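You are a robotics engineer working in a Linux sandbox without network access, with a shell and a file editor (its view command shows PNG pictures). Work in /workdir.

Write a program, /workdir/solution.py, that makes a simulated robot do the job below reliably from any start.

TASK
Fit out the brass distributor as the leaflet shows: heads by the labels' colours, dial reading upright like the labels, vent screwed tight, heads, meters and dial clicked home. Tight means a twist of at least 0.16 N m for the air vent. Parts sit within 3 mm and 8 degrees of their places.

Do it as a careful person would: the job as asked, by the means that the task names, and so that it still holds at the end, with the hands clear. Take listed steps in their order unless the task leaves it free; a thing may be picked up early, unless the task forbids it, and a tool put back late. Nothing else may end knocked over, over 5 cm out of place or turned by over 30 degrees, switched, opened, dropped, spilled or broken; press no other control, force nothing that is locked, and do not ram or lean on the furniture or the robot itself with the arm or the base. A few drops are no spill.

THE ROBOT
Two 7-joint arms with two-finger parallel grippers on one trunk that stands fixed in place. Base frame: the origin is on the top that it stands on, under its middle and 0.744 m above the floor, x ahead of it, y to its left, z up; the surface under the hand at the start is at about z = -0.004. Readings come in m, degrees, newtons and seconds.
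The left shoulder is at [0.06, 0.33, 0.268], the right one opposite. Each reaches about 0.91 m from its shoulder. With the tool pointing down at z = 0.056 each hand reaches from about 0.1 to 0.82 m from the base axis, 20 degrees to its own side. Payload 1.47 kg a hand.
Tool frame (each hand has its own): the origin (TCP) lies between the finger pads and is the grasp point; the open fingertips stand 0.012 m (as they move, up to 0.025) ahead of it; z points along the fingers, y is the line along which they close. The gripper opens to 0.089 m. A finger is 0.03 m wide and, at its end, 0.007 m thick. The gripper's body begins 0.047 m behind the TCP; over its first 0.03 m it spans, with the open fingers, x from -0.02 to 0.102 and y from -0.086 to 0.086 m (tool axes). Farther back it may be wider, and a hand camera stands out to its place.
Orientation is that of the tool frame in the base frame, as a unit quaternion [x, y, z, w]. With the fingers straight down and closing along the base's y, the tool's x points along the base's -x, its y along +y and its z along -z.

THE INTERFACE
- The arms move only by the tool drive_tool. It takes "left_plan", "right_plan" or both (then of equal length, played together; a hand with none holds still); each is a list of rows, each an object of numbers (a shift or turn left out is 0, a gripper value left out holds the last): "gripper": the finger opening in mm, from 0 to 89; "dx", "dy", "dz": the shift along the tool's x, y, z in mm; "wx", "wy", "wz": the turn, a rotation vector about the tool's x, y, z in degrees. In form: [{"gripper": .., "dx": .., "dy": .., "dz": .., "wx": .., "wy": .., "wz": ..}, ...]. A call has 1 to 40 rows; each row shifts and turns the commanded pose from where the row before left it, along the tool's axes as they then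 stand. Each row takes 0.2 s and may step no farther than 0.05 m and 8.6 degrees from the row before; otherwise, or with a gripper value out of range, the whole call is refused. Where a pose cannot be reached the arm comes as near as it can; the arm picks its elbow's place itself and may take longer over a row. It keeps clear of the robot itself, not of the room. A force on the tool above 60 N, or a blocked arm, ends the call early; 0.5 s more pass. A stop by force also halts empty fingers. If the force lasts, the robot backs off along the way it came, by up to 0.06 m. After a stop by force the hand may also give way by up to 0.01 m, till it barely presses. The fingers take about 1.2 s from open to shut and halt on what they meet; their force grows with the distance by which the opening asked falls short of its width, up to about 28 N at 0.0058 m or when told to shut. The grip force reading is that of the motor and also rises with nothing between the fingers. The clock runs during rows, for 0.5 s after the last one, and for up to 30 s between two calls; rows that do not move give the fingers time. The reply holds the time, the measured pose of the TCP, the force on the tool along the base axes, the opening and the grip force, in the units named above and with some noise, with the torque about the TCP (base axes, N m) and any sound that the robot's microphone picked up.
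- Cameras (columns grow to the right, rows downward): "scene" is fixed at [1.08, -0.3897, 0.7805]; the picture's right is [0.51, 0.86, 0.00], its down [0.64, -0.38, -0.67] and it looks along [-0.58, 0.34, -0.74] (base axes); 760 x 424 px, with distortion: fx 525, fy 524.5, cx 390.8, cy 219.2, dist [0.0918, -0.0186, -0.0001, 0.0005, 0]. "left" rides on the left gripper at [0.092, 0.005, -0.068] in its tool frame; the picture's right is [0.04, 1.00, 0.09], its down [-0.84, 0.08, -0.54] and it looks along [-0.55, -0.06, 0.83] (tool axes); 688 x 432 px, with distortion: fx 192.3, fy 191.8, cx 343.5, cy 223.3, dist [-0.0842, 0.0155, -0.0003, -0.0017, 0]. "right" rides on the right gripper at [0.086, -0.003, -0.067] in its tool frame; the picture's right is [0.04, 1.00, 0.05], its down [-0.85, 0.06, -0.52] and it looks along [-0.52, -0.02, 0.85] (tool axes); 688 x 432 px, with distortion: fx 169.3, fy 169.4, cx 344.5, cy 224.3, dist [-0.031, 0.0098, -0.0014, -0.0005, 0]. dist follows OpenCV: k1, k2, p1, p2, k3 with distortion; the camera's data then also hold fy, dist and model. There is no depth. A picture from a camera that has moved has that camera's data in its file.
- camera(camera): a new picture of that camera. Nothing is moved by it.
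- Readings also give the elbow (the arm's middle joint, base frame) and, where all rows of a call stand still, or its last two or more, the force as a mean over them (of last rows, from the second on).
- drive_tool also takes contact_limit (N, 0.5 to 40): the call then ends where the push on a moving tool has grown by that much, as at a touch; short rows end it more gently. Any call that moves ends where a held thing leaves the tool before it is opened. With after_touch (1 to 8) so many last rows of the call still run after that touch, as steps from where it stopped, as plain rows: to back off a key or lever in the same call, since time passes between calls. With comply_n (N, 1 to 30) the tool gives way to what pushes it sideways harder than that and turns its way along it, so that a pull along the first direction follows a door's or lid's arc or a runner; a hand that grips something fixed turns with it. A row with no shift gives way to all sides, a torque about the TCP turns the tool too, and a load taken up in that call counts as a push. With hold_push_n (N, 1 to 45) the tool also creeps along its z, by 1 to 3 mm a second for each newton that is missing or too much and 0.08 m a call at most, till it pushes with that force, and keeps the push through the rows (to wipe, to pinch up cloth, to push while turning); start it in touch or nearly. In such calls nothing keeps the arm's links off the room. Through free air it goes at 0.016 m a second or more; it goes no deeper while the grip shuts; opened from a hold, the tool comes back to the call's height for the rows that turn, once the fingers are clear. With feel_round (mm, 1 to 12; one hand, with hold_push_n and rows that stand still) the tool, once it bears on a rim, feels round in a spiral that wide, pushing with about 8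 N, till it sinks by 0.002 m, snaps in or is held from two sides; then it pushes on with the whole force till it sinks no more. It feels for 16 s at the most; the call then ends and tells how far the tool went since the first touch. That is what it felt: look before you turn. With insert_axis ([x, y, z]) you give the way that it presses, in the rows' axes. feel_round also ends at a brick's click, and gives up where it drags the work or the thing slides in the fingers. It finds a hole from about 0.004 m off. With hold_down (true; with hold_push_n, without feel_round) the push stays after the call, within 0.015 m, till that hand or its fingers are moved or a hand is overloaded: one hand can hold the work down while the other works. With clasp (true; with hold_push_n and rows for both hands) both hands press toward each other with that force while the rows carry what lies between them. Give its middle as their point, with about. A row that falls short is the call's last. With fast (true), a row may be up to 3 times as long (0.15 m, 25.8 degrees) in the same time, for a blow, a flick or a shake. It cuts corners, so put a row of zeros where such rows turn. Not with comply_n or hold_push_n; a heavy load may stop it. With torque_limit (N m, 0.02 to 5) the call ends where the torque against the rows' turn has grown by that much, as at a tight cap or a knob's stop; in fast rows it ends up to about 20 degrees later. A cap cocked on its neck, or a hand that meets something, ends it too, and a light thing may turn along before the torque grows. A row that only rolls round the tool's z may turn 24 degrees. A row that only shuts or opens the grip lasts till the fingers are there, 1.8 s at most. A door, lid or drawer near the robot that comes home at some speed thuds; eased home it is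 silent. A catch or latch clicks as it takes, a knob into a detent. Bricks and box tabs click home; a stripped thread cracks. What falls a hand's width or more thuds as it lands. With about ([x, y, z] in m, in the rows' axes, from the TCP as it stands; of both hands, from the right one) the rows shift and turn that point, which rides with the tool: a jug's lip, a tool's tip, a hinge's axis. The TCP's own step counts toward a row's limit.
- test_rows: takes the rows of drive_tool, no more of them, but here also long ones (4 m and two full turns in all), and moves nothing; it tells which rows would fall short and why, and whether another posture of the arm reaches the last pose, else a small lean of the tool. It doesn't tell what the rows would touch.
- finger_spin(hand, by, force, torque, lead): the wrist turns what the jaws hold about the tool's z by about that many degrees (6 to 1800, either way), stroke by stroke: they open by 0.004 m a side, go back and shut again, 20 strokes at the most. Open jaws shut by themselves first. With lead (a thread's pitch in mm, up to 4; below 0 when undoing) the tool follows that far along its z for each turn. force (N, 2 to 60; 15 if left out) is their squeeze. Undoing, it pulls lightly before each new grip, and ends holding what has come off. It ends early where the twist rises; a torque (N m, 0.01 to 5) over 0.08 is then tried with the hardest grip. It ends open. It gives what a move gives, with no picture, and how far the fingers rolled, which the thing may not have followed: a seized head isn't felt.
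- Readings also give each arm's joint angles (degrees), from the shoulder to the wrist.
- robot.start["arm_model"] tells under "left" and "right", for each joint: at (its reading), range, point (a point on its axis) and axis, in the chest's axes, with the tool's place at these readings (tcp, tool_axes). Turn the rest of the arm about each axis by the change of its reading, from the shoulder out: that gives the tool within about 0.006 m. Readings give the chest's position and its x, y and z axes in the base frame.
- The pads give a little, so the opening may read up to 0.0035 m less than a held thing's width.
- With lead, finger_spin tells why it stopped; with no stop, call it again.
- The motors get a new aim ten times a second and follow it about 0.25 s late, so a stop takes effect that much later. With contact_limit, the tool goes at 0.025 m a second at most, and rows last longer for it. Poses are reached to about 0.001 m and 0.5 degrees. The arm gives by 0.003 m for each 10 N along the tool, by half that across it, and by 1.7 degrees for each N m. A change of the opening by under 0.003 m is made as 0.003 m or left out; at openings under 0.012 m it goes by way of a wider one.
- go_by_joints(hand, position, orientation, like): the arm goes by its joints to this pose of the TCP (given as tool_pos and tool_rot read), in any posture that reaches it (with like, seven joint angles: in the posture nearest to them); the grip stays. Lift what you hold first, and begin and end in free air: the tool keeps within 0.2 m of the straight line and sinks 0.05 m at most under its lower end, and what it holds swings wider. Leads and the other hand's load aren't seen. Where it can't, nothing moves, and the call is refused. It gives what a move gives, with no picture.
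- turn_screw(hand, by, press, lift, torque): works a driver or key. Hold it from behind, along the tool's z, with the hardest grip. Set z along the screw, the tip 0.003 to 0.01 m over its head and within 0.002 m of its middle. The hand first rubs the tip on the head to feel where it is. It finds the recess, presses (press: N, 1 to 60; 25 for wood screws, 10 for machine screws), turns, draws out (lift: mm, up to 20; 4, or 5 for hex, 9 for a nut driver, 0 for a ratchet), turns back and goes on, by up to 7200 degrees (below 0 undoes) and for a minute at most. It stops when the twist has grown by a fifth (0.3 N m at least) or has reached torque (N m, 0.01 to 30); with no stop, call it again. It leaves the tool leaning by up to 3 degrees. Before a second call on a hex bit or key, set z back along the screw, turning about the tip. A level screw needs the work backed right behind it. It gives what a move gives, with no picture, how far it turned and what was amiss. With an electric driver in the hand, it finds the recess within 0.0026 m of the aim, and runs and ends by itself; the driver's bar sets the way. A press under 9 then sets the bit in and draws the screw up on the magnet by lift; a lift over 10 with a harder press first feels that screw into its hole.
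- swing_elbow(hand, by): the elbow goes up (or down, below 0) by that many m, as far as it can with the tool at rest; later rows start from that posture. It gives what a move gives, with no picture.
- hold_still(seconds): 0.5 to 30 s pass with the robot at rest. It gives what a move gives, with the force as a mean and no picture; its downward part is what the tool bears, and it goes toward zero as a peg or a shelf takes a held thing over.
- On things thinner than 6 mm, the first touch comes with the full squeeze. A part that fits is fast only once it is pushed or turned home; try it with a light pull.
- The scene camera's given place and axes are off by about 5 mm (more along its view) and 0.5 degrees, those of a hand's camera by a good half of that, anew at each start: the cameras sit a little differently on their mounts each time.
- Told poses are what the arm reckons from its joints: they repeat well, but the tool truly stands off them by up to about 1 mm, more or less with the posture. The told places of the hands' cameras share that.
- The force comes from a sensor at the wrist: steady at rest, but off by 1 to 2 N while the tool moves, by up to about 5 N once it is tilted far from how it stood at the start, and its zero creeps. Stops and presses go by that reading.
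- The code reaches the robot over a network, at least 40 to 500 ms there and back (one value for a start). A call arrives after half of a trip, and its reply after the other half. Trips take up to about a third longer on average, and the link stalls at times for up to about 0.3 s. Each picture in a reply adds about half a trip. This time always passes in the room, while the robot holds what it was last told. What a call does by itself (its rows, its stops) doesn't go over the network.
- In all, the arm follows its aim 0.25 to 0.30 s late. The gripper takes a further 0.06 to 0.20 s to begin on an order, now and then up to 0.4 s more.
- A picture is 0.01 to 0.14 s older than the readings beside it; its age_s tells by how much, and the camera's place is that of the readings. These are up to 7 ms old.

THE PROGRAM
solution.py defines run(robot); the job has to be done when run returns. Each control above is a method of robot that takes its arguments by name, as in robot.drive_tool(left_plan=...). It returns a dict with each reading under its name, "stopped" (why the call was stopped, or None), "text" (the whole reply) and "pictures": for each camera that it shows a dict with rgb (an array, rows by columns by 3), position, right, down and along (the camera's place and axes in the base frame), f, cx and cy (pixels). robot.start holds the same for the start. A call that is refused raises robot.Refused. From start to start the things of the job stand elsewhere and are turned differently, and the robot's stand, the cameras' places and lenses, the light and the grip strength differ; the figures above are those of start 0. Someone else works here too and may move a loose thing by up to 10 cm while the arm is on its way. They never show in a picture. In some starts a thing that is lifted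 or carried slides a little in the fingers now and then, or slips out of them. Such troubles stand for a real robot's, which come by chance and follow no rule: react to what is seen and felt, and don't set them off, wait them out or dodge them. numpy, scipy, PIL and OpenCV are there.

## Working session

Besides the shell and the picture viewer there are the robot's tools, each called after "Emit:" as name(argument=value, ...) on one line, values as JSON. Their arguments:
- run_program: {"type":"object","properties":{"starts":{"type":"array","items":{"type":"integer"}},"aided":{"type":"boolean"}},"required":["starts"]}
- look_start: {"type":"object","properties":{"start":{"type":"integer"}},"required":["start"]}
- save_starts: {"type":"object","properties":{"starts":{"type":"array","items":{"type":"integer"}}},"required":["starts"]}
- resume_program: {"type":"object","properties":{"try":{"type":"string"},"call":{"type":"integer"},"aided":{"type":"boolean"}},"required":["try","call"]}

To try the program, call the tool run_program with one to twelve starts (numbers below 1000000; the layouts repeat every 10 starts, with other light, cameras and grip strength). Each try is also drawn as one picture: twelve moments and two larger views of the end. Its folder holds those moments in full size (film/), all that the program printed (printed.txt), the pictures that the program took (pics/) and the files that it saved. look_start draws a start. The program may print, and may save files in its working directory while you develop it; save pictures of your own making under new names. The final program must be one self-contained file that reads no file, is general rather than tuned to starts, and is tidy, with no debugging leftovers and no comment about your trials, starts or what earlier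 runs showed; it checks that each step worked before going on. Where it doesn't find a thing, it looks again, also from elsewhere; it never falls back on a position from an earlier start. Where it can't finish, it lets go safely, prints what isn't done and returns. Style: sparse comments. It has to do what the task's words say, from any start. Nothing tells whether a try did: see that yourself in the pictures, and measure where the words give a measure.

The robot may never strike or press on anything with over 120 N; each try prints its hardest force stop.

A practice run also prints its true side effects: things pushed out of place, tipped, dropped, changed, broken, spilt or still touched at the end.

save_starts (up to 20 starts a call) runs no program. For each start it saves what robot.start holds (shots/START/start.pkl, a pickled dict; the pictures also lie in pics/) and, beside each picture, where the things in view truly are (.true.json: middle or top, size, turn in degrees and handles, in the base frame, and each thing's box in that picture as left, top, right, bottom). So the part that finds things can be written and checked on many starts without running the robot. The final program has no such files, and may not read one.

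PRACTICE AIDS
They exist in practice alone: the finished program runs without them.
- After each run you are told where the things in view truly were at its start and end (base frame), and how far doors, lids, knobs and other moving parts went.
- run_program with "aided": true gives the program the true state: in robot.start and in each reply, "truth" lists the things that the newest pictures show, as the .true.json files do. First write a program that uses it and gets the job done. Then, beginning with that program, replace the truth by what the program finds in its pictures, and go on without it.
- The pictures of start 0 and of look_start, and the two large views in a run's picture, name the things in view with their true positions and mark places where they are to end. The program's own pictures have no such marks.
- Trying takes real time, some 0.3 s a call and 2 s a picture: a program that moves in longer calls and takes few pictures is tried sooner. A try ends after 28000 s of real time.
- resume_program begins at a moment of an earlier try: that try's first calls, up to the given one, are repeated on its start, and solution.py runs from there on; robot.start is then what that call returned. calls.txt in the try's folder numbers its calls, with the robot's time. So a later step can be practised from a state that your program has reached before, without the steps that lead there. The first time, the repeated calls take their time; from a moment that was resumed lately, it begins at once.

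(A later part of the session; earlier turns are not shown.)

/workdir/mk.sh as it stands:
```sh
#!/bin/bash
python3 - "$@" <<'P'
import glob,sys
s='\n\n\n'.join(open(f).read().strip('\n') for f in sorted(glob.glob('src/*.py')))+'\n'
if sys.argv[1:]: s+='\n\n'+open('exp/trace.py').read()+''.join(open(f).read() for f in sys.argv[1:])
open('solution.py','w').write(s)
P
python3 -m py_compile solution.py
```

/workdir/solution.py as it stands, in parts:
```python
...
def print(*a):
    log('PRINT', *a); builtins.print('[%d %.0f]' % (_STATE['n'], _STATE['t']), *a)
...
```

```bash
cd /workdir && grep -n "leant" runs/019_start112/log.txt | cut -c1-400; cat exp/trace.py | head -60; cat exp/dbg.py | head -80
```

```text
676: 544  983.8    dt l {contact_limit: 3.0, d: [-4.3, -1.0, 3.0]} [702.2 434.   32. ] F [1.7, -0.4, 1.3] gap 50.4 {'the left upper arm leant on something, up to 6 N': ''}
677: 545  985.4    dt l {d: [0.0, 0, 0], g: 0} [702.3 434.1  32. ] F [1.8, -0.6, 1.3] gap 35.5 {'the left upper arm leant on something, up to 6 N': ''}
678: 546  987.0    dt l {d: [38.2, 10.5, -30.5]} [702.2 434.   81.7] F [1.7, 0.1, 0.2] gap 35.5 {'the left upper arm leant on something, up to 9 N': ''}
import pickle, time, builtins
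_LOG = open('log.txt', 'w')
_STATE = dict(t=0.0, n=0, truth={}, pics=0, t0=time.time())
def log(*a):
    with np.printoptions(suppress=True, precision=2, linewidth=200):
        builtins.print('%4d %6.1f' % (_STATE['n'], _STATE['t']), *[round(float(x), 2) if isinstance(x, (float, np.floating)) else x for x in a], file=_LOG, flush=True)
def print(*a):
    log('PRINT', *a); builtins.print('[%d %.0f]' % (_STATE['n'], _STATE['t']), *a)
class Traced:
    def __init__(s, robot):
        s._r = robot; s.start = robot.start; s.Refused = robot.Refused; s._read = {}; s._meta = []
        s._note(robot.start)
    def _note(s, r):
        s._read.update({a: b for a, b in r.items() if a.startswith(('left_', 'right_'))})
        _STATE['t'] = r.get('time_s', _STATE['t'])
        if r.get('truth'): _STATE['truth'] = r['truth']
        for k, p in (r.get('pictures') or {}).items():
            s._meta.append(dict({a: b for a, b in p.items() if a != 'rgb'}, name=k, n=_STATE['n'], read=dict(s._read), truth=r.get('truth')))
            pickle.dump(s._meta, open('meta.pkl', 'wb'))
    def __getattr__(s, name):
        def f(**k):
            h = k.get('hand') or k.get('camera') or ('left' if 'left_plan' in k else 'right')
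            _STATE['n'] += 1
            try: r = getattr(s._r, name)(**k)
            except s.Refused as e:
                log('  ', name, 'REFUSED', e, {a: np.round(b, 3) for a, b in k.items() if a in ('like', 'position')}); raise
            s._note(r)
            if name == 'camera':
                log('   cam', h); return r
            ex = {a: b for a, b in r.items() if not a.startswith(('left_', 'right_', 'chest', 'text', 'truth', 'pictures', 'time_s', 'left joints', 'right joints', 'stopped in', 'stops so')) and b is not None}
            if 'stopped' in ex: ex['stopped'] = ex['stopped'].split('; the comm')[0].replace('the force on the tool changed by as much as was asked', 'TOUCH')
            o = {a: b for a, b in k.items() if a not in ('left_plan', 'right_plan', 'position', 'orientation', 'like', 'hand')}
            rows = k.get(h + '_plan')
            if rows:
                o['d'] = [round(sum(x.get(a, 0) for x in rows), 1) for a in ('dx', 'dy', 'dz')]
                if 'gripper' in rows[0]: o['g'] = round(rows[0]['gripper'])
            if 'like' in k: o['q'] = np.round(r[h + '_joint angles']).astype(int).tolist(); o['dq'] = int(np.abs(np.array(k['like']) - r[h + '_joint angles']).max())
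            log('  ', {'drive_tool': 'dt', 'go_by_joints': 'go'}.get(name, name), h[0], str(o).replace("'", ''), np.array(r[h + '_tool_pos']) * 1000, 'F', r[h + '_ft_force'], 'gap', r[h + '_finger_gap'] * 1000, ex or '')
            return r
        return f
def _true(name, near):
    T = [t for t in (_STATE['truth'] or []) if t['name'] == name]
    return min(T, key=lambda t: norm(near - t['centre'])) if T else None
def _err(part):
    t = _true(part.kind.name, part.middle)
    return '' if t is None else 'ERR %s tilt %.0f/%.0f%s' % (np.round((part.middle - t['centre']) * 1000, 1), angle_between(part.axis, UP), t['tilt'], ' yaw %.0f' % wrap(heading(part.R[:, 0]) - t['yaw']) if part.kind is DIAL else '')
def _derr(D):
    t = _true('brass distributor', D.p)
    return '' if t is None else 'DERR %s %.1f' % (np.round((D.world((0, 0, 31.8)) - t['centre']) * 1000, 1), wrap(heading(D.R[:, 0]) - t['yaw']))
def _after(cls, name, f):
    old = getattr(cls, name)
    def new(self, *a, **k):
        r = old(self, *a, **k); f(self, r, *a); return r
    setattr(cls, name, new)
_SNAP = []
def _snap(s, r):
    room = s.room; B = lambda b: (b.p.copy(), b.R.copy(), b.size)
    _SNAP.append(dict(n=_STATE['n'], name=s.name, mount=s.mount.copy(), wood=s.wood, D=B(room.distributor), B=B(room.board), L=B(room.leaflet),
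                      parts=[(p.kind.name, p.p.copy(), p.R.copy(), p.fitted, p.score) for p in room.parts], held=s.held and (s.held.kind.name, s.held.p.copy(), s.held.R.copy())))
    pickle.dump(_SNAP, open('snap.pkl', 'wb'))
    if s.held: log('HELD', s.held.kind.name, _err(s.carried))
_after(Arm, 'look', _snap)
_after(Job, 'survey', lambda s, r, *a: log('SURVEY', r, _derr(s.room.distributor), s.room.board.size, [h.mount[:3] * 1000 for h in s.hands]))
_after(Job, 'find_parts', lambda s, r, *a: log('PARTS', ' '.join('%s %.2f' % (p.kind.name[:4], p.score) for p in s.room.loose())))
_after(Job, 'inspect', lambda s, r, *a: log('INSPECT', r.kind.name, r.score, r.middle * 1000, _err(r)))
_after(Hand, 'feel', lambda s, r, *a: log('HEIGHT', r * 1000))
_after(Hand, 'approach', lambda s, r, part, hold: log('APPROACH cost', hold.cost, 'w', hold.width, 'lean %d' % np.degrees(np.arctan2(part.axis @ hold.R[:, 0], -part.axis @ hold.R[:, 2])), 'moved', (r - hold.p) * 1000, part.score, _err(part)))
_after(Room, 'track_distributor', lambda s, r, *a: log('TRACK', r, s.distributor.p * 1000, heading(s.distributor.R[:, 0]), _derr(s.distributor)))
for _n in ('bring', 'engage', 'secure'):
    _after(Hand, _n, lambda s, r, *a, n=_n: log(n.upper(), s.held.kind.name, s.room.distributor.local(s.carried.p) - a[-1], s.heard))
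_after(Job, 'on_seat', lambda s, r, part, seat, views: log('ONSEAT', r, part.kind.name, part.rate(views, s.room.solids(part)), s.room.distributor.local(part.p) - seat, s.askew(part), _err(part)))
_after(Job, 'confirm', lambda s, r, part, step, views: log('CONFIRM', r, part.kind.name, step.fast))
def _wrap(name, f):
    old = globals()[name]
    def new(*a):
        r = old(*a); f(r); return r
    globals()[name] = new
_wrap('label_shares', lambda r: log('LABELS', r.ravel()))
_wrap('calibrate', lambda r: log('CALIB', r))
import resource
_after(Hand, 'let_go', lambda s, r: log('LETGO', r.kind.name, s.heard))
_run = run
def run(robot):
    t0 = time.process_time()
    _run(Traced(robot))
    log('END cpu', time.process_time() - t0, 'real', time.time() - _STATE['t0'], 'MB', resource.getrusage(0).ru_maxrss // 1024)
```

```bash
cd /workdir && cp -r src exp/src_019 && ./mk.sh && python3 - <<'E'
import ast,re,collections
s=open('solution.py').read()
t=ast.parse(s)
defs=[]
for n in ast.walk(t):
    if isinstance(n,(ast.FunctionDef,ast.ClassDef)): defs.append(n.name)
    if isinstance(n,ast.Import): defs+= [a.asname or a.name for a in n.names]
    if isinstance(n,ast.Assign):
        for x in ast.walk(n):
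            if isinstance(x,ast.Name) and isinstance(x.ctx,ast.Store): defs.append(x.id)
            if isinstance(x,ast.Attribute) and isinstance(x.ctx,ast.Store): defs.append(x.attr)
for d in sorted(set(defs)):
    if len(re.findall(r'\b'+re.escape(d)+r'\b',s))<2: print('unused',d)
# unused args / locals
for n in ast.walk(t):
    if isinstance(n,ast.FunctionDef):
        loads={x.id for x in ast.walk(n) if isinstance(x,ast.Name) and isinstance(x.ctx,ast.Load)}
        for a in n.args.args:
            if a.arg not in loads and a.arg!='self': print('arg',n.name,a.arg)
        for x in ast.walk(n):
            if isinstance(x,ast.Name) and isinstance(x.ctx,ast.Store) and x.id not in loads and x.id!='_': print('local',n.name,x.id)
print(max(map(len,s.splitlines())), len(s.splitlines()))
E
grep -n "open(\|pickle\|truth\|imwrite" solution.py
```

```text
arg edges eye
135 2010
```

```bash
cd /workdir && sed -n 640,700p runs/019_start112/log.txt | cut -c1-230; cat runs/019_start112/printed.txt | head -20; grep -c . runs/019_start112/log.txt; grep -h "leant" runs/01[5-9]*/log.txt | grep -o "the [a-z ]* leant on something, up to [0-9]*" | sort | uniq -c; grep -l leant runs/*/log.txt
```

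```text
 514  938.3    go l {q: [2, 50, -3, 61, -15, 80, -55], dq: 0} [697.1 389.5 119.6] F [0.7, -1.0, 0.8] gap 80.0 
 515  939.1    dt l {d: [0.0, 0, 0]} [697.1 389.8 119.3] F [0.6, -0.4, 0.3] gap 80.0 
 516  939.1    cam left
 516  939.1 INSPECT blue valve head 0.82 [700.07 386.73  16.35] 
 517  941.9    go l {q: [9, 44, -6, 85, -33, 56, -72], dq: 0} [699.  379.8  68.7] F [1.2, -0.7, 0.7] gap 80.0 
 518  942.7    dt l {d: [0.0, 0, 0]} [698.9 380.5  68.9] F [1.4, -0.5, 0.7] gap 80.0 
 519  942.7    cam left
 519  942.7 APPROACH cost 1.73 w 36.09 lean 59 moved [-0.11 -0.71 -0.2 ] 0.74 
 520  944.6    dt l {d: [0.0, 0, 0], g: 50} [698.9 380.5  68.9] F [1.3, -0.5, 0.8] gap 49.9 
 521  947.0    dt l {contact_limit: 3.0, d: [18.8, -0.4, 29.6]} [699.4 379.8  34. ] F [0.9, -0.6, 0.9] gap 49.9 
 522  948.6    dt l {contact_limit: 3.0, d: [2.8, 0.2, 4.4]} [699.4 379.6  28.3] F [0.9, -0.7, 1.4] gap 49.9 
 523  950.5    dt l {d: [0.0, 0, 0], g: 0} [699.5 379.5  28.5] F [1.0, -0.9, 1.4] gap 0.0 
 524  952.3    dt l {d: [0.0, 0, 0], g: 50} [699.5 379.5  28.5] F [1.1, -0.6, 1.2] gap 50.4 
 525  953.7    dt l {d: [-20.7, -0.0, -34.2]} [699.4 379.5  68.6] F [1.2, 0.1, 0.4] gap 50.4 
 525  953.7 PRINT blue valve head: the fingers did not get hold of the blue valve head
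 526  955.6    dt l {d: [0.0, 0, 0], g: 80} [699.6 379.6  68.6] F [1.3, -0.1, 0.4] gap 79.6 
 527  957.9    go l {q: [-2, 30, -2, 102, -15, 32, -142], dq: 1} [704.4 388.5 118.6] F [1.5, -1.2, 0.2] gap 79.6 
 528  958.7    dt l {d: [0.0, 0, 0]} [704.5 388.7 118.7] F [1.7, -1.2, 0.3] gap 79.6 
 529  958.7    cam left
 530  962.0    go l {q: [0, 24, 0, 100, 0, 56, -30], dq: 0} [629.8 325.8 142.5] F [0.1, -0.6, -0.2] gap 79.6 
 531  962.8    dt l {d: [0.0, 0, 0]} [629.9 326.  142.6] F [0.4, -0.6, -0.4] gap 79.6 
 532  962.8    cam left
 532  962.8 PRINT blue valve head: the blue valve head is no longer where it was
 533  967.0    go l {q: [-5, 35, -2, 91, -21, 44, -112], dq: 1} [706.  453.5 119.1] F [1.1, -0.4, -0.2] gap 79.6 
 534  967.9    dt l {d: [0.0, 0, 0]} [706.  453.4 118.7] F [0.8, -0.6, 0.5] gap 79.6 
 535  967.9    cam left
 536  971.8    go l {q: [-4, 17, -3, 117, -14, 29, 35], dq: 1} [639.9 412.5 142.8] F [1.4, -0.3, 0.7] gap 79.6 
 537  972.6    dt l {d: [0.0, 0, 0]} [640.3 412.4 142.5] F [1.5, -0.4, 0.0] gap 79.6 
 538  972.6    cam left
 538  972.6 INSPECT blue valve head 0.78 [703.61 449.15  16.51] 
 539  977.0    go l {q: [14, 53, -11, 75, -47, 68, 137], dq: 0} [703.5 433.4  71.5] F [2.1, -0.4, 1.4] gap 79.6 
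 540  977.8    dt l {d: [0.0, 0, 0]} [703.3 433.5  71.6] F [2.0, -0.4, 1.3] gap 79.6 
 541  977.8    cam left
 541  977.8 APPROACH cost 3.21 w 36.09 lean -39 moved [-0.3  -0.25 -0.08] 0.75 
 542  979.7    dt l {d: [0.0, 0, 0], g: 50} [703.3 433.5  71.6] F [2.1, -0.4, 1.2] gap 50.4 
 543  982.1    dt l {contact_limit: 3.0, d: [-26.3, -8.0, 21.4]} [702.4 433.9  37.1] F [2.0, 0.0, 1.1] gap 50.4 
 544  983.8    dt l {contact_limit: 3.0, d: [-4.3, -1.0, 3.0]} [702.2 434.   32. ] F [1.7, -0.4, 1.3] gap 50.4 {'the left upper arm leant on something, up to 6 N': ''}
 545  985.4    dt l {d: [0.0, 0, 0], g: 0} [702.3 434.1  32. ] F [1.8, -0.6, 1.3] gap 35.5 {'the left upper arm leant on something, up to 6 N': ''}
 546  987.0    dt l {d: [38.2, 10.5, -30.5]} [702.2 434.   81.7] F [1.7, 0.1, 0.2] gap 35.5 {'the left upper arm leant on something, up to 9 N': ''}
 547  987.0    go_by_joints REFUSED it found no way there; nothing moved {'position': array([0.59, 0.41, 0.08]), 'like': array([  9.3 ,  24.68,  -5.83, 115.46, -52.95,  49.42, -56.8 ])}
 548  989.8    go l {q: [12, 38, -9, 96, -50, 59, 39], dq: 0} [656.2 430.   85.8] F [1.7, -0.2, 0.3] gap 35.5 
 549  992.5    go l {q: [9, 25, -5, 115, -53, 50, -57], dq: 0} [591.9 410.8  83.9] F [1.6, -0.7, 0.4] gap 35.5 
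 550  993.3    dt l {d: [0.0, 0, 0]} [592.  410.8  83.8] F [1.6, -0.5, 0.7] gap 35.5 
 551  995.8    dt l {contact_limit: 3.0, d: [22.1, -0.5, 26.7]} [593.6 410.6  49. ] F [1.8, -0.9, 1.1] gap 35.5 
 552  997.9    dt l {contact_limit: 3.0, d: [28.8, 1.1, 34.5]} [594.  410.8  44.1] F [1.6, -0.3, 1.3] gap 35.5 {'stopped': 'stopped in row 8 (left hand): TOUCH'}
 553  999.1    dt l {d: [0.0, 0, 0], g: 45} [593.2 410.4  44. ] F [1.9, -0.3, 0.9] gap 45.6 
 554 1000.9    dt l {d: [-38.6, 0.2, -45.9]} [593.2 410.7 103.8] F [1.7, -0.3, 0.9] gap 45.6 
 554 1000.9 LETGO blue valve head 
 555 1002.6    dt l {d: [0.0, 0, 0], g: 80} [593.3 410.8 103.6] F [1.7, -0.5, 0.8] gap 79.6 
 556 1004.1    go l {q: [1, 16, -3, 115, -19, 60, -51], dq: 1} [531.8 405.3 121.6] F [0.1, -0.4, 0.1] gap 79.6 
 557 1005.0    dt l {d: [0.0, 0, 0]} [531.6 405.2 121.5] F [0.5, -0.1, 0.6] gap 79.6 
 558 1005.0    cam left
 559 1008.6    go l {q: [10, 6, -8, 126, -26, 41, 80], dq: 7} [560.3 363.9 156.6] F [1.0, -0.3, 0.2] gap 79.6 
 560 1009.4    dt l {d: [0.0, 0, 0]} [560.2 364.  156.5] F [0.9, -0.4, 0.2] gap 79.6 
 561 1009.4    cam left
 561 1009.4 INSPECT blue valve head 0.81 [596.13 428.64  28.09] 
 562 1011.9    go l {q: [-8, 24, -2, 111, -3, 44, 68], dq: 1} [595.8 427.8  80.9] F [0.3, -0.4, -0.5] gap 79.6 
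 563 1012.7    dt l {d: [0.0, 0, 0]} [595.7 428.   81.4] F [0.2, -0.8, -0.1] gap 79.6 
 564 1012.7    cam left
 564 1012.7 APPROACH cost 3.03 w 36.09 lean 0 moved [-0.06 -0.21  0.05] 0.57 
 565 1014.4    dt l {d: [0.0, 0, 0], g: 50} [595.7 428.   81.4] F [0.3, -0.6, -0.1] gap 49.6 
[525 954] blue valve head: the fingers did not get hold of the blue valve head
[532 963] blue valve head: the blue valve head is no longer where it was
[638 1123] The distributor is fitted out.
798
      1 the left upper arm leant on something, up to 11
      2 the left upper arm leant on something, up to 6
      1 the left upper arm leant on something, up to 9
      1 the right upper arm leant on something, up to 4
runs/007_start28/log.txt
runs/008_start9/log.txt
runs/010_start22/log.txt
runs/010_start23/log.txt
runs/010_start7/log.txt
runs/010_start8/log.txt
runs/010_start9/log.txt
runs/012_start1/log.txt
runs/012_start38/log.txt
runs/013_start1/log.txt
runs/013_start38/log.txt
runs/013_start52/log.txt
runs/013_start59/log.txt
runs/014_start61/log.txt
runs/015_start68/log.txt
runs/018_start106/log.txt
runs/019_start112/log.txt
```

View /workdir/runs/019_start112/film.png

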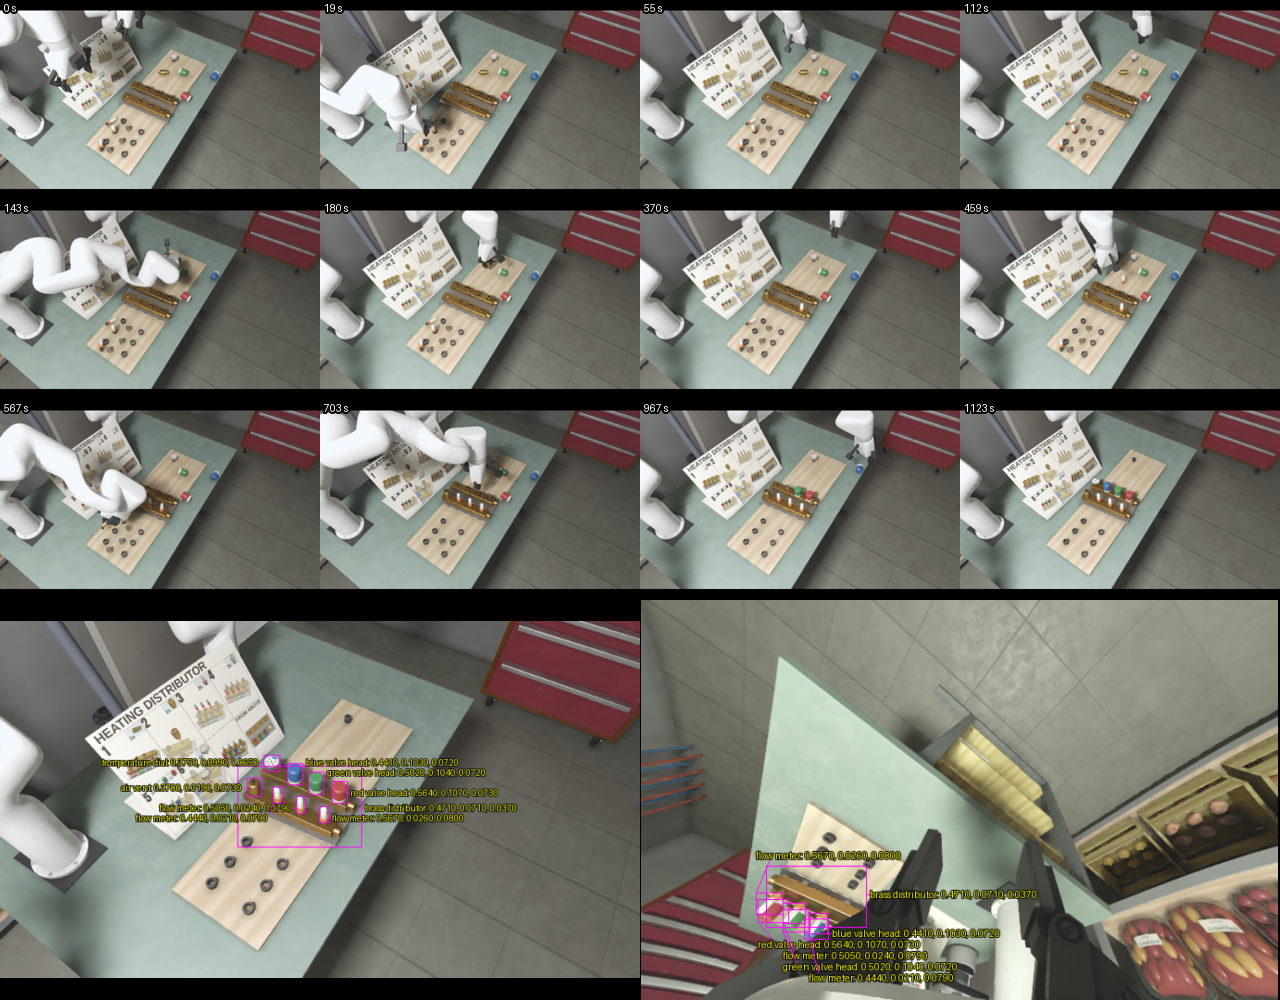

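Emit:
run_program(starts=[130,131,132,133,134,135,136,137])

```text
start 130: the program ran to its end; ended at 1174 s after 646 calls; force stops 0; side effects: none; picture: runs/020_start130/film.png
truly, at the start (base frame, m): brass distributor middle [0.496, -0.067, 0.036], turned -81.0 degrees; valve insert middle [0.643, -0.298, 0.022], turned -136.0 degrees; valve insert middle [0.666, -0.381, 0.022], turned 61.0 degrees; valve insert middle [0.559, -0.318, 0.022], turned 129.0 degrees; red valve head middle [0.6, 0.101, 0.022], turned -46.0 degrees; flow meter middle [0.517, -0.27, 0.014], turned -24.0 degrees; green valve head middle [0.49, 0.175, 0.022], turned -158.0 degrees; flow meter middle [0.447, -0.355, 0.014], turned -173.0 degrees; blue valve head middle [0.602, 0.223, 0.018], turned 45.0 degrees; flow meter middle [0.464, -0.404, 0.014], turned 44.0 degrees; air vent middle [0.391, 0.101, 0.02], turned 30.0 degrees; temperature dial middle [0.381, 0.248, 0.02], turned -167.0 degrees; distributor parts board middle [0.51, -0.076, 0.011], turned 98.0 degrees; distributor leaflet middle [0.214, -0.027, 0.129], turned 106.0 degrees
truly, at the end (base frame, m): brass distributor middle [0.496, -0.067, 0.036], turned -81.0 degrees; red valve head middle [0.451, 0.02, 0.071], turned 69.0 degrees; flow meter middle [0.53, 0.032, 0.078], turned 27.0 degrees; green valve head middle [0.46, -0.04, 0.071], turned -66.0 degrees; flow meter middle [0.539, -0.028, 0.078], turned 51.0 degrees; blue valve head middle [0.47, -0.1, 0.071], turned 40.0 degrees; flow meter middle [0.548, -0.088, 0.078], turned 3.0 degrees; air vent middle [0.558, -0.153, 0.073], turned -95.0 degrees; temperature dial middle [0.48, -0.165, 0.066], turned -81.0 degrees
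green valve head: the green valve head is no longer where it was
The distributor is fitted out.

start 131: the simulator could not run this start; take another

start 132: the simulator could not run this start; take another

start 133: the program ran to its end; ended at 1212 s after 697 calls; force stops 0; side effects: none; picture: runs/020_start133/film.png
truly, at the start (base frame, m): brass distributor middle [0.503, -0.035, 0.033], turned -171.0 degrees; valve insert middle [0.614, -0.251, 0.0], turned -95.0 degrees; valve insert middle [0.422, -0.331, 0.018], turned 70.0 degrees; valve insert middle [0.425, -0.404, 0.009], turned -180.0 degrees; red valve head middle [0.645, 0.177, 0.018], turned 154.0 degrees; flow meter middle [0.44, -0.176, 0.009], turned -33.0 degrees; green valve head middle [0.58, 0.229, 0.018], turned 39.0 degrees; flow meter middle [0.387, -0.187, 0.009], turned -51.0 degrees; blue valve head middle [0.747, 0.239, 0.009], turned -73.0 degrees; flow meter middle [0.38, -0.268, 0.009], turned -133.0 degrees; air vent middle [0.488, 0.173, 0.015], turned 23.0 degrees; temperature dial middle [0.513, 0.35, 0.016], turned 82.0 degrees; distributor leaflet middle [0.195, 0.044, 0.123], turned 84.0 degrees; distributor parts board middle [0.501, 0.001, 0.006], turned 81.0 degrees
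truly, at the end (base frame, m): brass distributor middle [0.504, -0.035, 0.033], turned -171.0 degrees; red valve head middle [0.595, 0.013, 0.069], turned -154.0 degrees; flow meter middle [0.482, -0.089, 0.077], turned 104.0 degrees; green valve head middle [0.532, 0.003, 0.069], turned -138.0 degrees; flow meter middle [0.608, -0.07, 0.076], turned 58.0 degrees; blue valve head middle [0.469, -0.007, 0.069], turned 70.0 degrees; flow meter middle [0.545, -0.08, 0.076], turned 125.0 degrees; air vent middle [0.414, -0.1, 0.071], turned -2.0 degrees; temperature dial middle [0.401, -0.017, 0.063], turned -171.0 degrees
air vent: the arm stopped short: stopped (left hand): the held thing left the tool; the commanded pose is now the measured one
air vent: the air vent is no longer where it was
The distributor is fitted out.

start 134: the program ran to its end; ended at 1209 s after 661 calls; force stops 0; side effects: none; picture: runs/020_start134/film.png
truly, at the start (base frame, m): brass distributor middle [0.497, 0.021, 0.041], turned 118.0 degrees; valve insert middle [0.337, -0.351, 0.026], turned 145.0 degrees; valve insert middle [0.369, -0.196, 0.026], turned -2.0 degrees; valve insert middle [0.373, -0.327, 0.026], turned -133.0 degrees; red valve head middle [0.674, 0.088, 0.026], turned 58.0 degrees; flow meter middle [0.288, -0.15, 0.018], turned -13.0 degrees; green valve head middle [0.709, 0.139, 0.026], turned -93.0 degrees; flow meter middle [0.268, -0.219, 0.018], turned -133.0 degrees; blue valve head middle [0.819, 0.107, 0.017], turned 80.0 degrees; flow meter middle [0.209, -0.224, 0.018], turned 13.0 degrees; air vent middle [0.567, 0.203, 0.034], turned 52.0 degrees; temperature dial middle [0.664, 0.295, 0.024], turned 138.0 degrees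; distributor leaflet middle [0.255, 0.255, 0.131], turned 57.0 degrees; distributor parts board middle [0.479, -0.006, 0.014], turned 52.0 degrees
truly, at the end (base frame, m): brass distributor middle [0.498, 0.021, 0.041], turned 118.0 degrees; red valve head middle [0.573, -0.051, 0.078], turned -47.0 degrees; flow meter middle [0.438, 0.023, 0.086], turned 107.0 degrees; green valve head middle [0.543, 0.006, 0.078], turned -84.0 degrees; flow meter middle [0.499, -0.091, 0.086], turned -74.0 degrees; blue valve head middle [0.513, 0.063, 0.078], turned -40.0 degrees; flow meter middle [0.468, -0.034, 0.086], turned 129.0 degrees; air vent middle [0.405, 0.085, 0.08], turned -163.0 degrees; temperature dial middle [0.48, 0.125, 0.072], turned 119.0 degrees; distributor leaflet middle [0.255, 0.255, 0.131], turned 57.0 degrees
The distributor is fitted out.

start 135: the program ran to its end; ended at 1404 s after 691 calls; force stops 0; side effects: none; picture: runs/020_start135/film.png
truly, at the start (base frame, m): brass distributor middle [0.517, -0.116, 0.031], turned 176.0 degrees; valve insert middle [0.661, -0.314, 0.017], turned -156.0 degrees; valve insert middle [0.589, -0.413, 0.017], turned 61.0 degrees; valve insert middle [0.665, -0.482, 0.008], turned 59.0 degrees; red valve head middle [0.506, 0.077, 0.017], turned -74.0 degrees; flow meter middle [0.494, -0.266, 0.008], turned 92.0 degrees; green valve head middle [0.527, 0.212, 0.017], turned 22.0 degrees; flow meter middle [0.457, -0.313, 0.008], turned 49.0 degrees; blue valve head middle [0.615, 0.255, 0.013], turned -2.0 degrees; flow meter middle [0.547, -0.454, 0.008], turned -64.0 degrees; air vent middle [0.408, 0.103, 0.014], turned 54.0 degrees; temperature dial middle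 [0.378, 0.221, 0.015], turned -38.0 degrees; distributor parts board middle [0.516, -0.096, 0.005], turned 100.0 degrees; distributor leaflet middle [0.222, -0.162, 0.123], turned 103.0 degrees
truly, at the end (base frame, m): brass distributor middle [0.517, -0.116, 0.031], turned 176.0 degrees; red valve head middle [0.614, -0.09, 0.066], turned -117.0 degrees; flow meter middle [0.547, -0.167, 0.074], turned -15.0 degrees; green valve head middle [0.552, -0.086, 0.066], turned -50.0 degrees; flow meter middle [0.485, -0.163, 0.073], turned -93.0 degrees; blue valve head middle [0.49, -0.083, 0.066], turned -34.0 degrees; flow meter middle [0.609, -0.171, 0.074], turned 112.0 degrees; air vent middle [0.419, -0.159, 0.068], turned 85.0 degrees; temperature dial middle [0.424, -0.078, 0.061], turned 175.0 degrees
valve insert: the fingers did not get hold of the valve insert
valve insert: the valve insert is no longer where it was
The distributor is fitted out.

start 136: the program ran to its end; ended at 1121 s after 620 calls; force stops 0; side effects: none; picture: runs/020_start136/film.png
truly, at the start (base frame, m): brass distributor middle [0.487, 0.04, 0.032], turned -167.0 degrees; valve insert middle [0.583, -0.315, 0.002], turned 0.0 degrees; valve insert middle [0.591, -0.225, 0.019], turned -100.0 degrees; valve insert middle [0.633, -0.206, 0.019], turned 90.0 degrees; red valve head middle [0.518, 0.188, 0.019], turned 66.0 degrees; flow meter middle [0.466, -0.101, 0.032], turned 89.0 degrees; green valve head middle [0.537, 0.3, 0.019], turned -35.0 degrees; flow meter middle [0.455, -0.134, 0.011], turned -28.0 degrees; blue valve head middle [0.586, 0.418, 0.024], turned 89.0 degrees; flow meter middle [0.427, -0.204, 0.011], turned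 -132.0 degrees; air vent middle [0.419, 0.209, 0.016], turned 126.0 degrees; temperature dial middle [0.47, 0.289, 0.017], turned -128.0 degrees; distributor parts board middle [0.522, 0.087, 0.007], turned 89.0 degrees; distributor leaflet middle [0.184, -0.015, 0.125], turned 91.0 degrees
truly, at the end (base frame, m): brass distributor middle [0.493, 0.032, 0.032], turned -172.0 degrees; red valve head middle [0.582, 0.077, 0.068], turned 18.0 degrees; flow meter middle [0.593, -0.003, 0.075], turned 82.0 degrees; green valve head middle [0.521, 0.068, 0.067], turned 51.0 degrees; flow meter middle [0.471, -0.021, 0.074], turned -116.0 degrees; blue valve head middle [0.459, 0.059, 0.066], turned 82.0 degrees; flow meter middle [0.532, -0.012, 0.075], turned -85.0 degrees; air vent middle [0.406, -0.03, 0.068], turned 92.0 degrees; temperature dial middle [0.394, 0.049, 0.06], turned -172.0 degrees
The distributor is fitted out.

start 137: the program ran to its end; ended at 1332 s after 774 calls; force stops 0; side effects: none; picture: runs/020_start137/film.png
truly, at the start (base frame, m): brass distributor middle [0.473, 0.046, 0.033], turned -179.0 degrees; valve insert middle [0.67, -0.287, 0.02], turned -36.0 degrees; valve insert middle [0.624, -0.235, 0.02], turned -135.0 degrees; valve insert middle [0.632, -0.149, 0.02], turned 176.0 degrees; red valve head middle [0.531, 0.207, 0.02], turned 75.0 degrees; flow meter middle [0.431, -0.123, 0.011], turned 10.0 degrees; green valve head middle [0.502, 0.332, 0.02], turned 8.0 degrees; flow meter middle [0.454, -0.213, 0.011], turned 11.0 degrees; blue valve head middle [0.516, 0.426, 0.02], turned -59.0 degrees; flow meter middle [0.478, -0.277, 0.011], turned 42.0 degrees; air vent middle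 [0.397, 0.269, 0.017], turned 33.0 degrees; temperature dial middle [0.369, 0.334, 0.018], turned 175.0 degrees; distributor leaflet middle [0.17, -0.027, 0.125], turned 105.0 degrees; distributor parts board middle [0.498, 0.071, 0.007], turned 99.0 degrees
truly, at the end (base frame, m): brass distributor middle [0.473, 0.046, 0.033], turned -179.0 degrees; red valve head middle [0.571, 0.08, 0.071], turned -125.0 degrees; flow meter middle [0.572, -0.004, 0.079], turned 73.0 degrees; green valve head middle [0.506, 0.079, 0.07], turned 32.0 degrees; flow meter middle [0.507, -0.005, 0.078], turned -69.0 degrees; blue valve head middle [0.441, 0.078, 0.069], turned 38.0 degrees; flow meter middle [0.443, -0.006, 0.077], turned -85.0 degrees; air vent middle [0.373, -0.007, 0.07], turned 13.0 degrees; temperature dial middle [0.372, 0.077, 0.063], turned -180.0 degrees
air vent: the arm stopped short: stopped (left hand): the held thing left the tool; the commanded pose is now the measured one
air vent: the air vent is no longer where it was
flow meter: the flow meter is no longer where it was
The distributor is fitted out.
```

```bash
cd /workdir && ls runs/020_start136/pics | tail -4; ls runs/020_start136/film; python3 - <<'E'
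import glob,cv2,numpy as np
ims=[]
for d in sorted(glob.glob('runs/020_start*')):
    f=sorted(glob.glob(d+'/pics/*.png'))
    if len(f)<5: continue
    im=cv2.imread(f[-1]); im=im[40:400,130:560]; im=cv2.resize(im,None,fx=1.4,fy=1.4,interpolation=cv2.INTER_CUBIC)
    cv2.putText(im,d[-3:],(5,25),0,0.9,(0,255,255),2); ims.append(im)
cv2.imwrite('v/end020.png',np.vstack([np.hstack(ims[:3]),np.hstack(ims[3:6])]))
E
head -5 runs/020_start136/calls.txt; grep -il leant runs/020*/calls.txt
```

```text
651_left.json
651_left.png
665_left.json
665_left.png
00_0s.png
01_19s.png
02_60s.png
03_82s.png
04_141s.png
05_258s.png
06_362s.png
07_502s.png
08_620s.png
09_766s.png
10_1047s.png
11_1121s.png
1 0.1 s camera
2 0.3 s camera
3 0.5 s camera
4 7.9 s go_by_joints
5 8.8 s drive_tool
```

View /workdir/runs/020_start136/film.png

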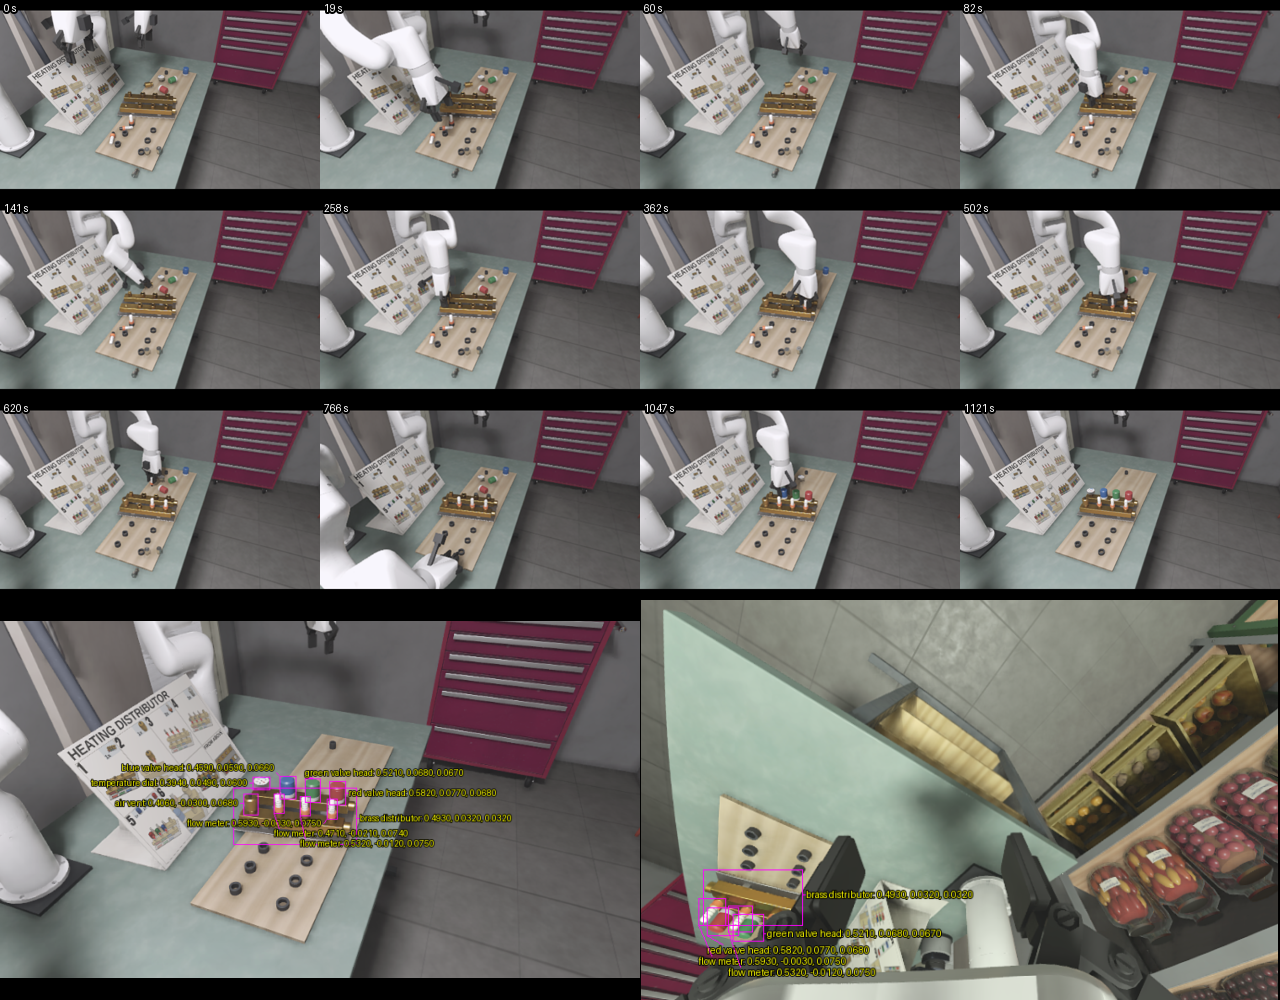

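```bash
cd /workdir && python3 - <<'E'
import glob,cv2,numpy as np
ims=[]
for f in sorted(glob.glob('runs/020_start136/film/*.png')):
    im=cv2.imread(f); h,w=im.shape[:2]
    c=im[int(h*.3):int(h*.75),int(w*.3):int(w*.65)]
    c=cv2.resize(c,(400,290),interpolation=cv2.INTER_CUBIC)
    cv2.putText(c,f.split('/')[-1],(5,20),0,0.6,(0,255,255),1); ims.append(c)
cv2.imwrite('v/f136.png',np.vstack([np.hstack(ims[i:i+4]) for i in (0,4,8)]))
E
awk '$2>200 && $2<520' runs/020_start136/calls.txt | awk '{printf "%s:%s:%s ", $1,$2,substr($4,1,2)}'
```

```text
106:258.0:fi 107:297.6:fi 108:298.8:dr 109:300.7:dr 110:302.6:dr 111:302.7:ca 112:324.6:go 113:325.5:dr 114:325.6:ca 115:327.8:go 116:328.7:dr 117:328.8:ca 118:331.8:go 119:333.5:dr 120:333.6:ca 121:335.6:dr 122:338.1:dr 123:339.6:dr 124:341.3:dr 125:342.9:dr 126:344.2:go 127:345.1:dr 128:345.2:ca 129:347.2:dr 130:349.3:dr 131:352.6:dr 132:353.8:dr 133:355.1:dr 134:356.4:dr 135:357.6:dr 136:358.9:dr 137:360.2:dr 138:361.6:dr 139:363.5:dr 140:365.4:dr 141:365.5:ca 142:386.0:go 143:388.7:go 144:390.3:dr 145:392.4:go 146:393.2:dr 147:393.4:ca 148:395.1:go 149:396.0:dr 150:396.1:ca 151:405.7:go 152:406.6:dr 153:406.7:ca 154:408.8:dr 155:411.2:dr 156:412.9:dr 157:414.6:dr 158:416.2:dr 159:420.7:go 160:421.6:dr 161:424.1:dr 162:426.0:dr 163:427.2:dr 164:429.1:dr 165:431.3:dr 166:432.8:go 167:433.7:dr 168:433.8:ca 169:435.7:go 170:436.6:dr 171:436.7:ca 172:441.0:go 173:441.9:go 174:442.8:dr 175:442.9:ca 176:445.0:dr 177:447.4:dr 178:448.9:dr 179:451.0:dr 180:452.6:dr 181:453.8:go 182:455.6:go 183:457.5:go 184:458.7:go 185:459.6:dr 186:462.0:dr 187:464.3:dr 188:465.7:dr 189:467.6:dr 190:471.0:go 191:472.7:dr 192:474.2:go 193:475.8:go 194:476.6:dr 195:476.7:ca 196:478.8:go 197:479.6:dr 198:479.8:ca 199:482.1:go 200:483.0:dr 201:483.1:ca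 202:485.2:dr 203:487.6:dr 204:489.3:dr 205:491.0:dr 206:492.7:dr 207:494.0:go 208:494.9:dr 209:495.0:ca 210:497.0:dr 211:500.9:dr 212:502.2:dr 213:503.4:dr 214:504.7:dr 215:506.0:dr 216:507.2:dr 217:508.5:dr 218:510.0:dr 219:511.9:dr 220:513.9:dr 221:514.0:ca 
```

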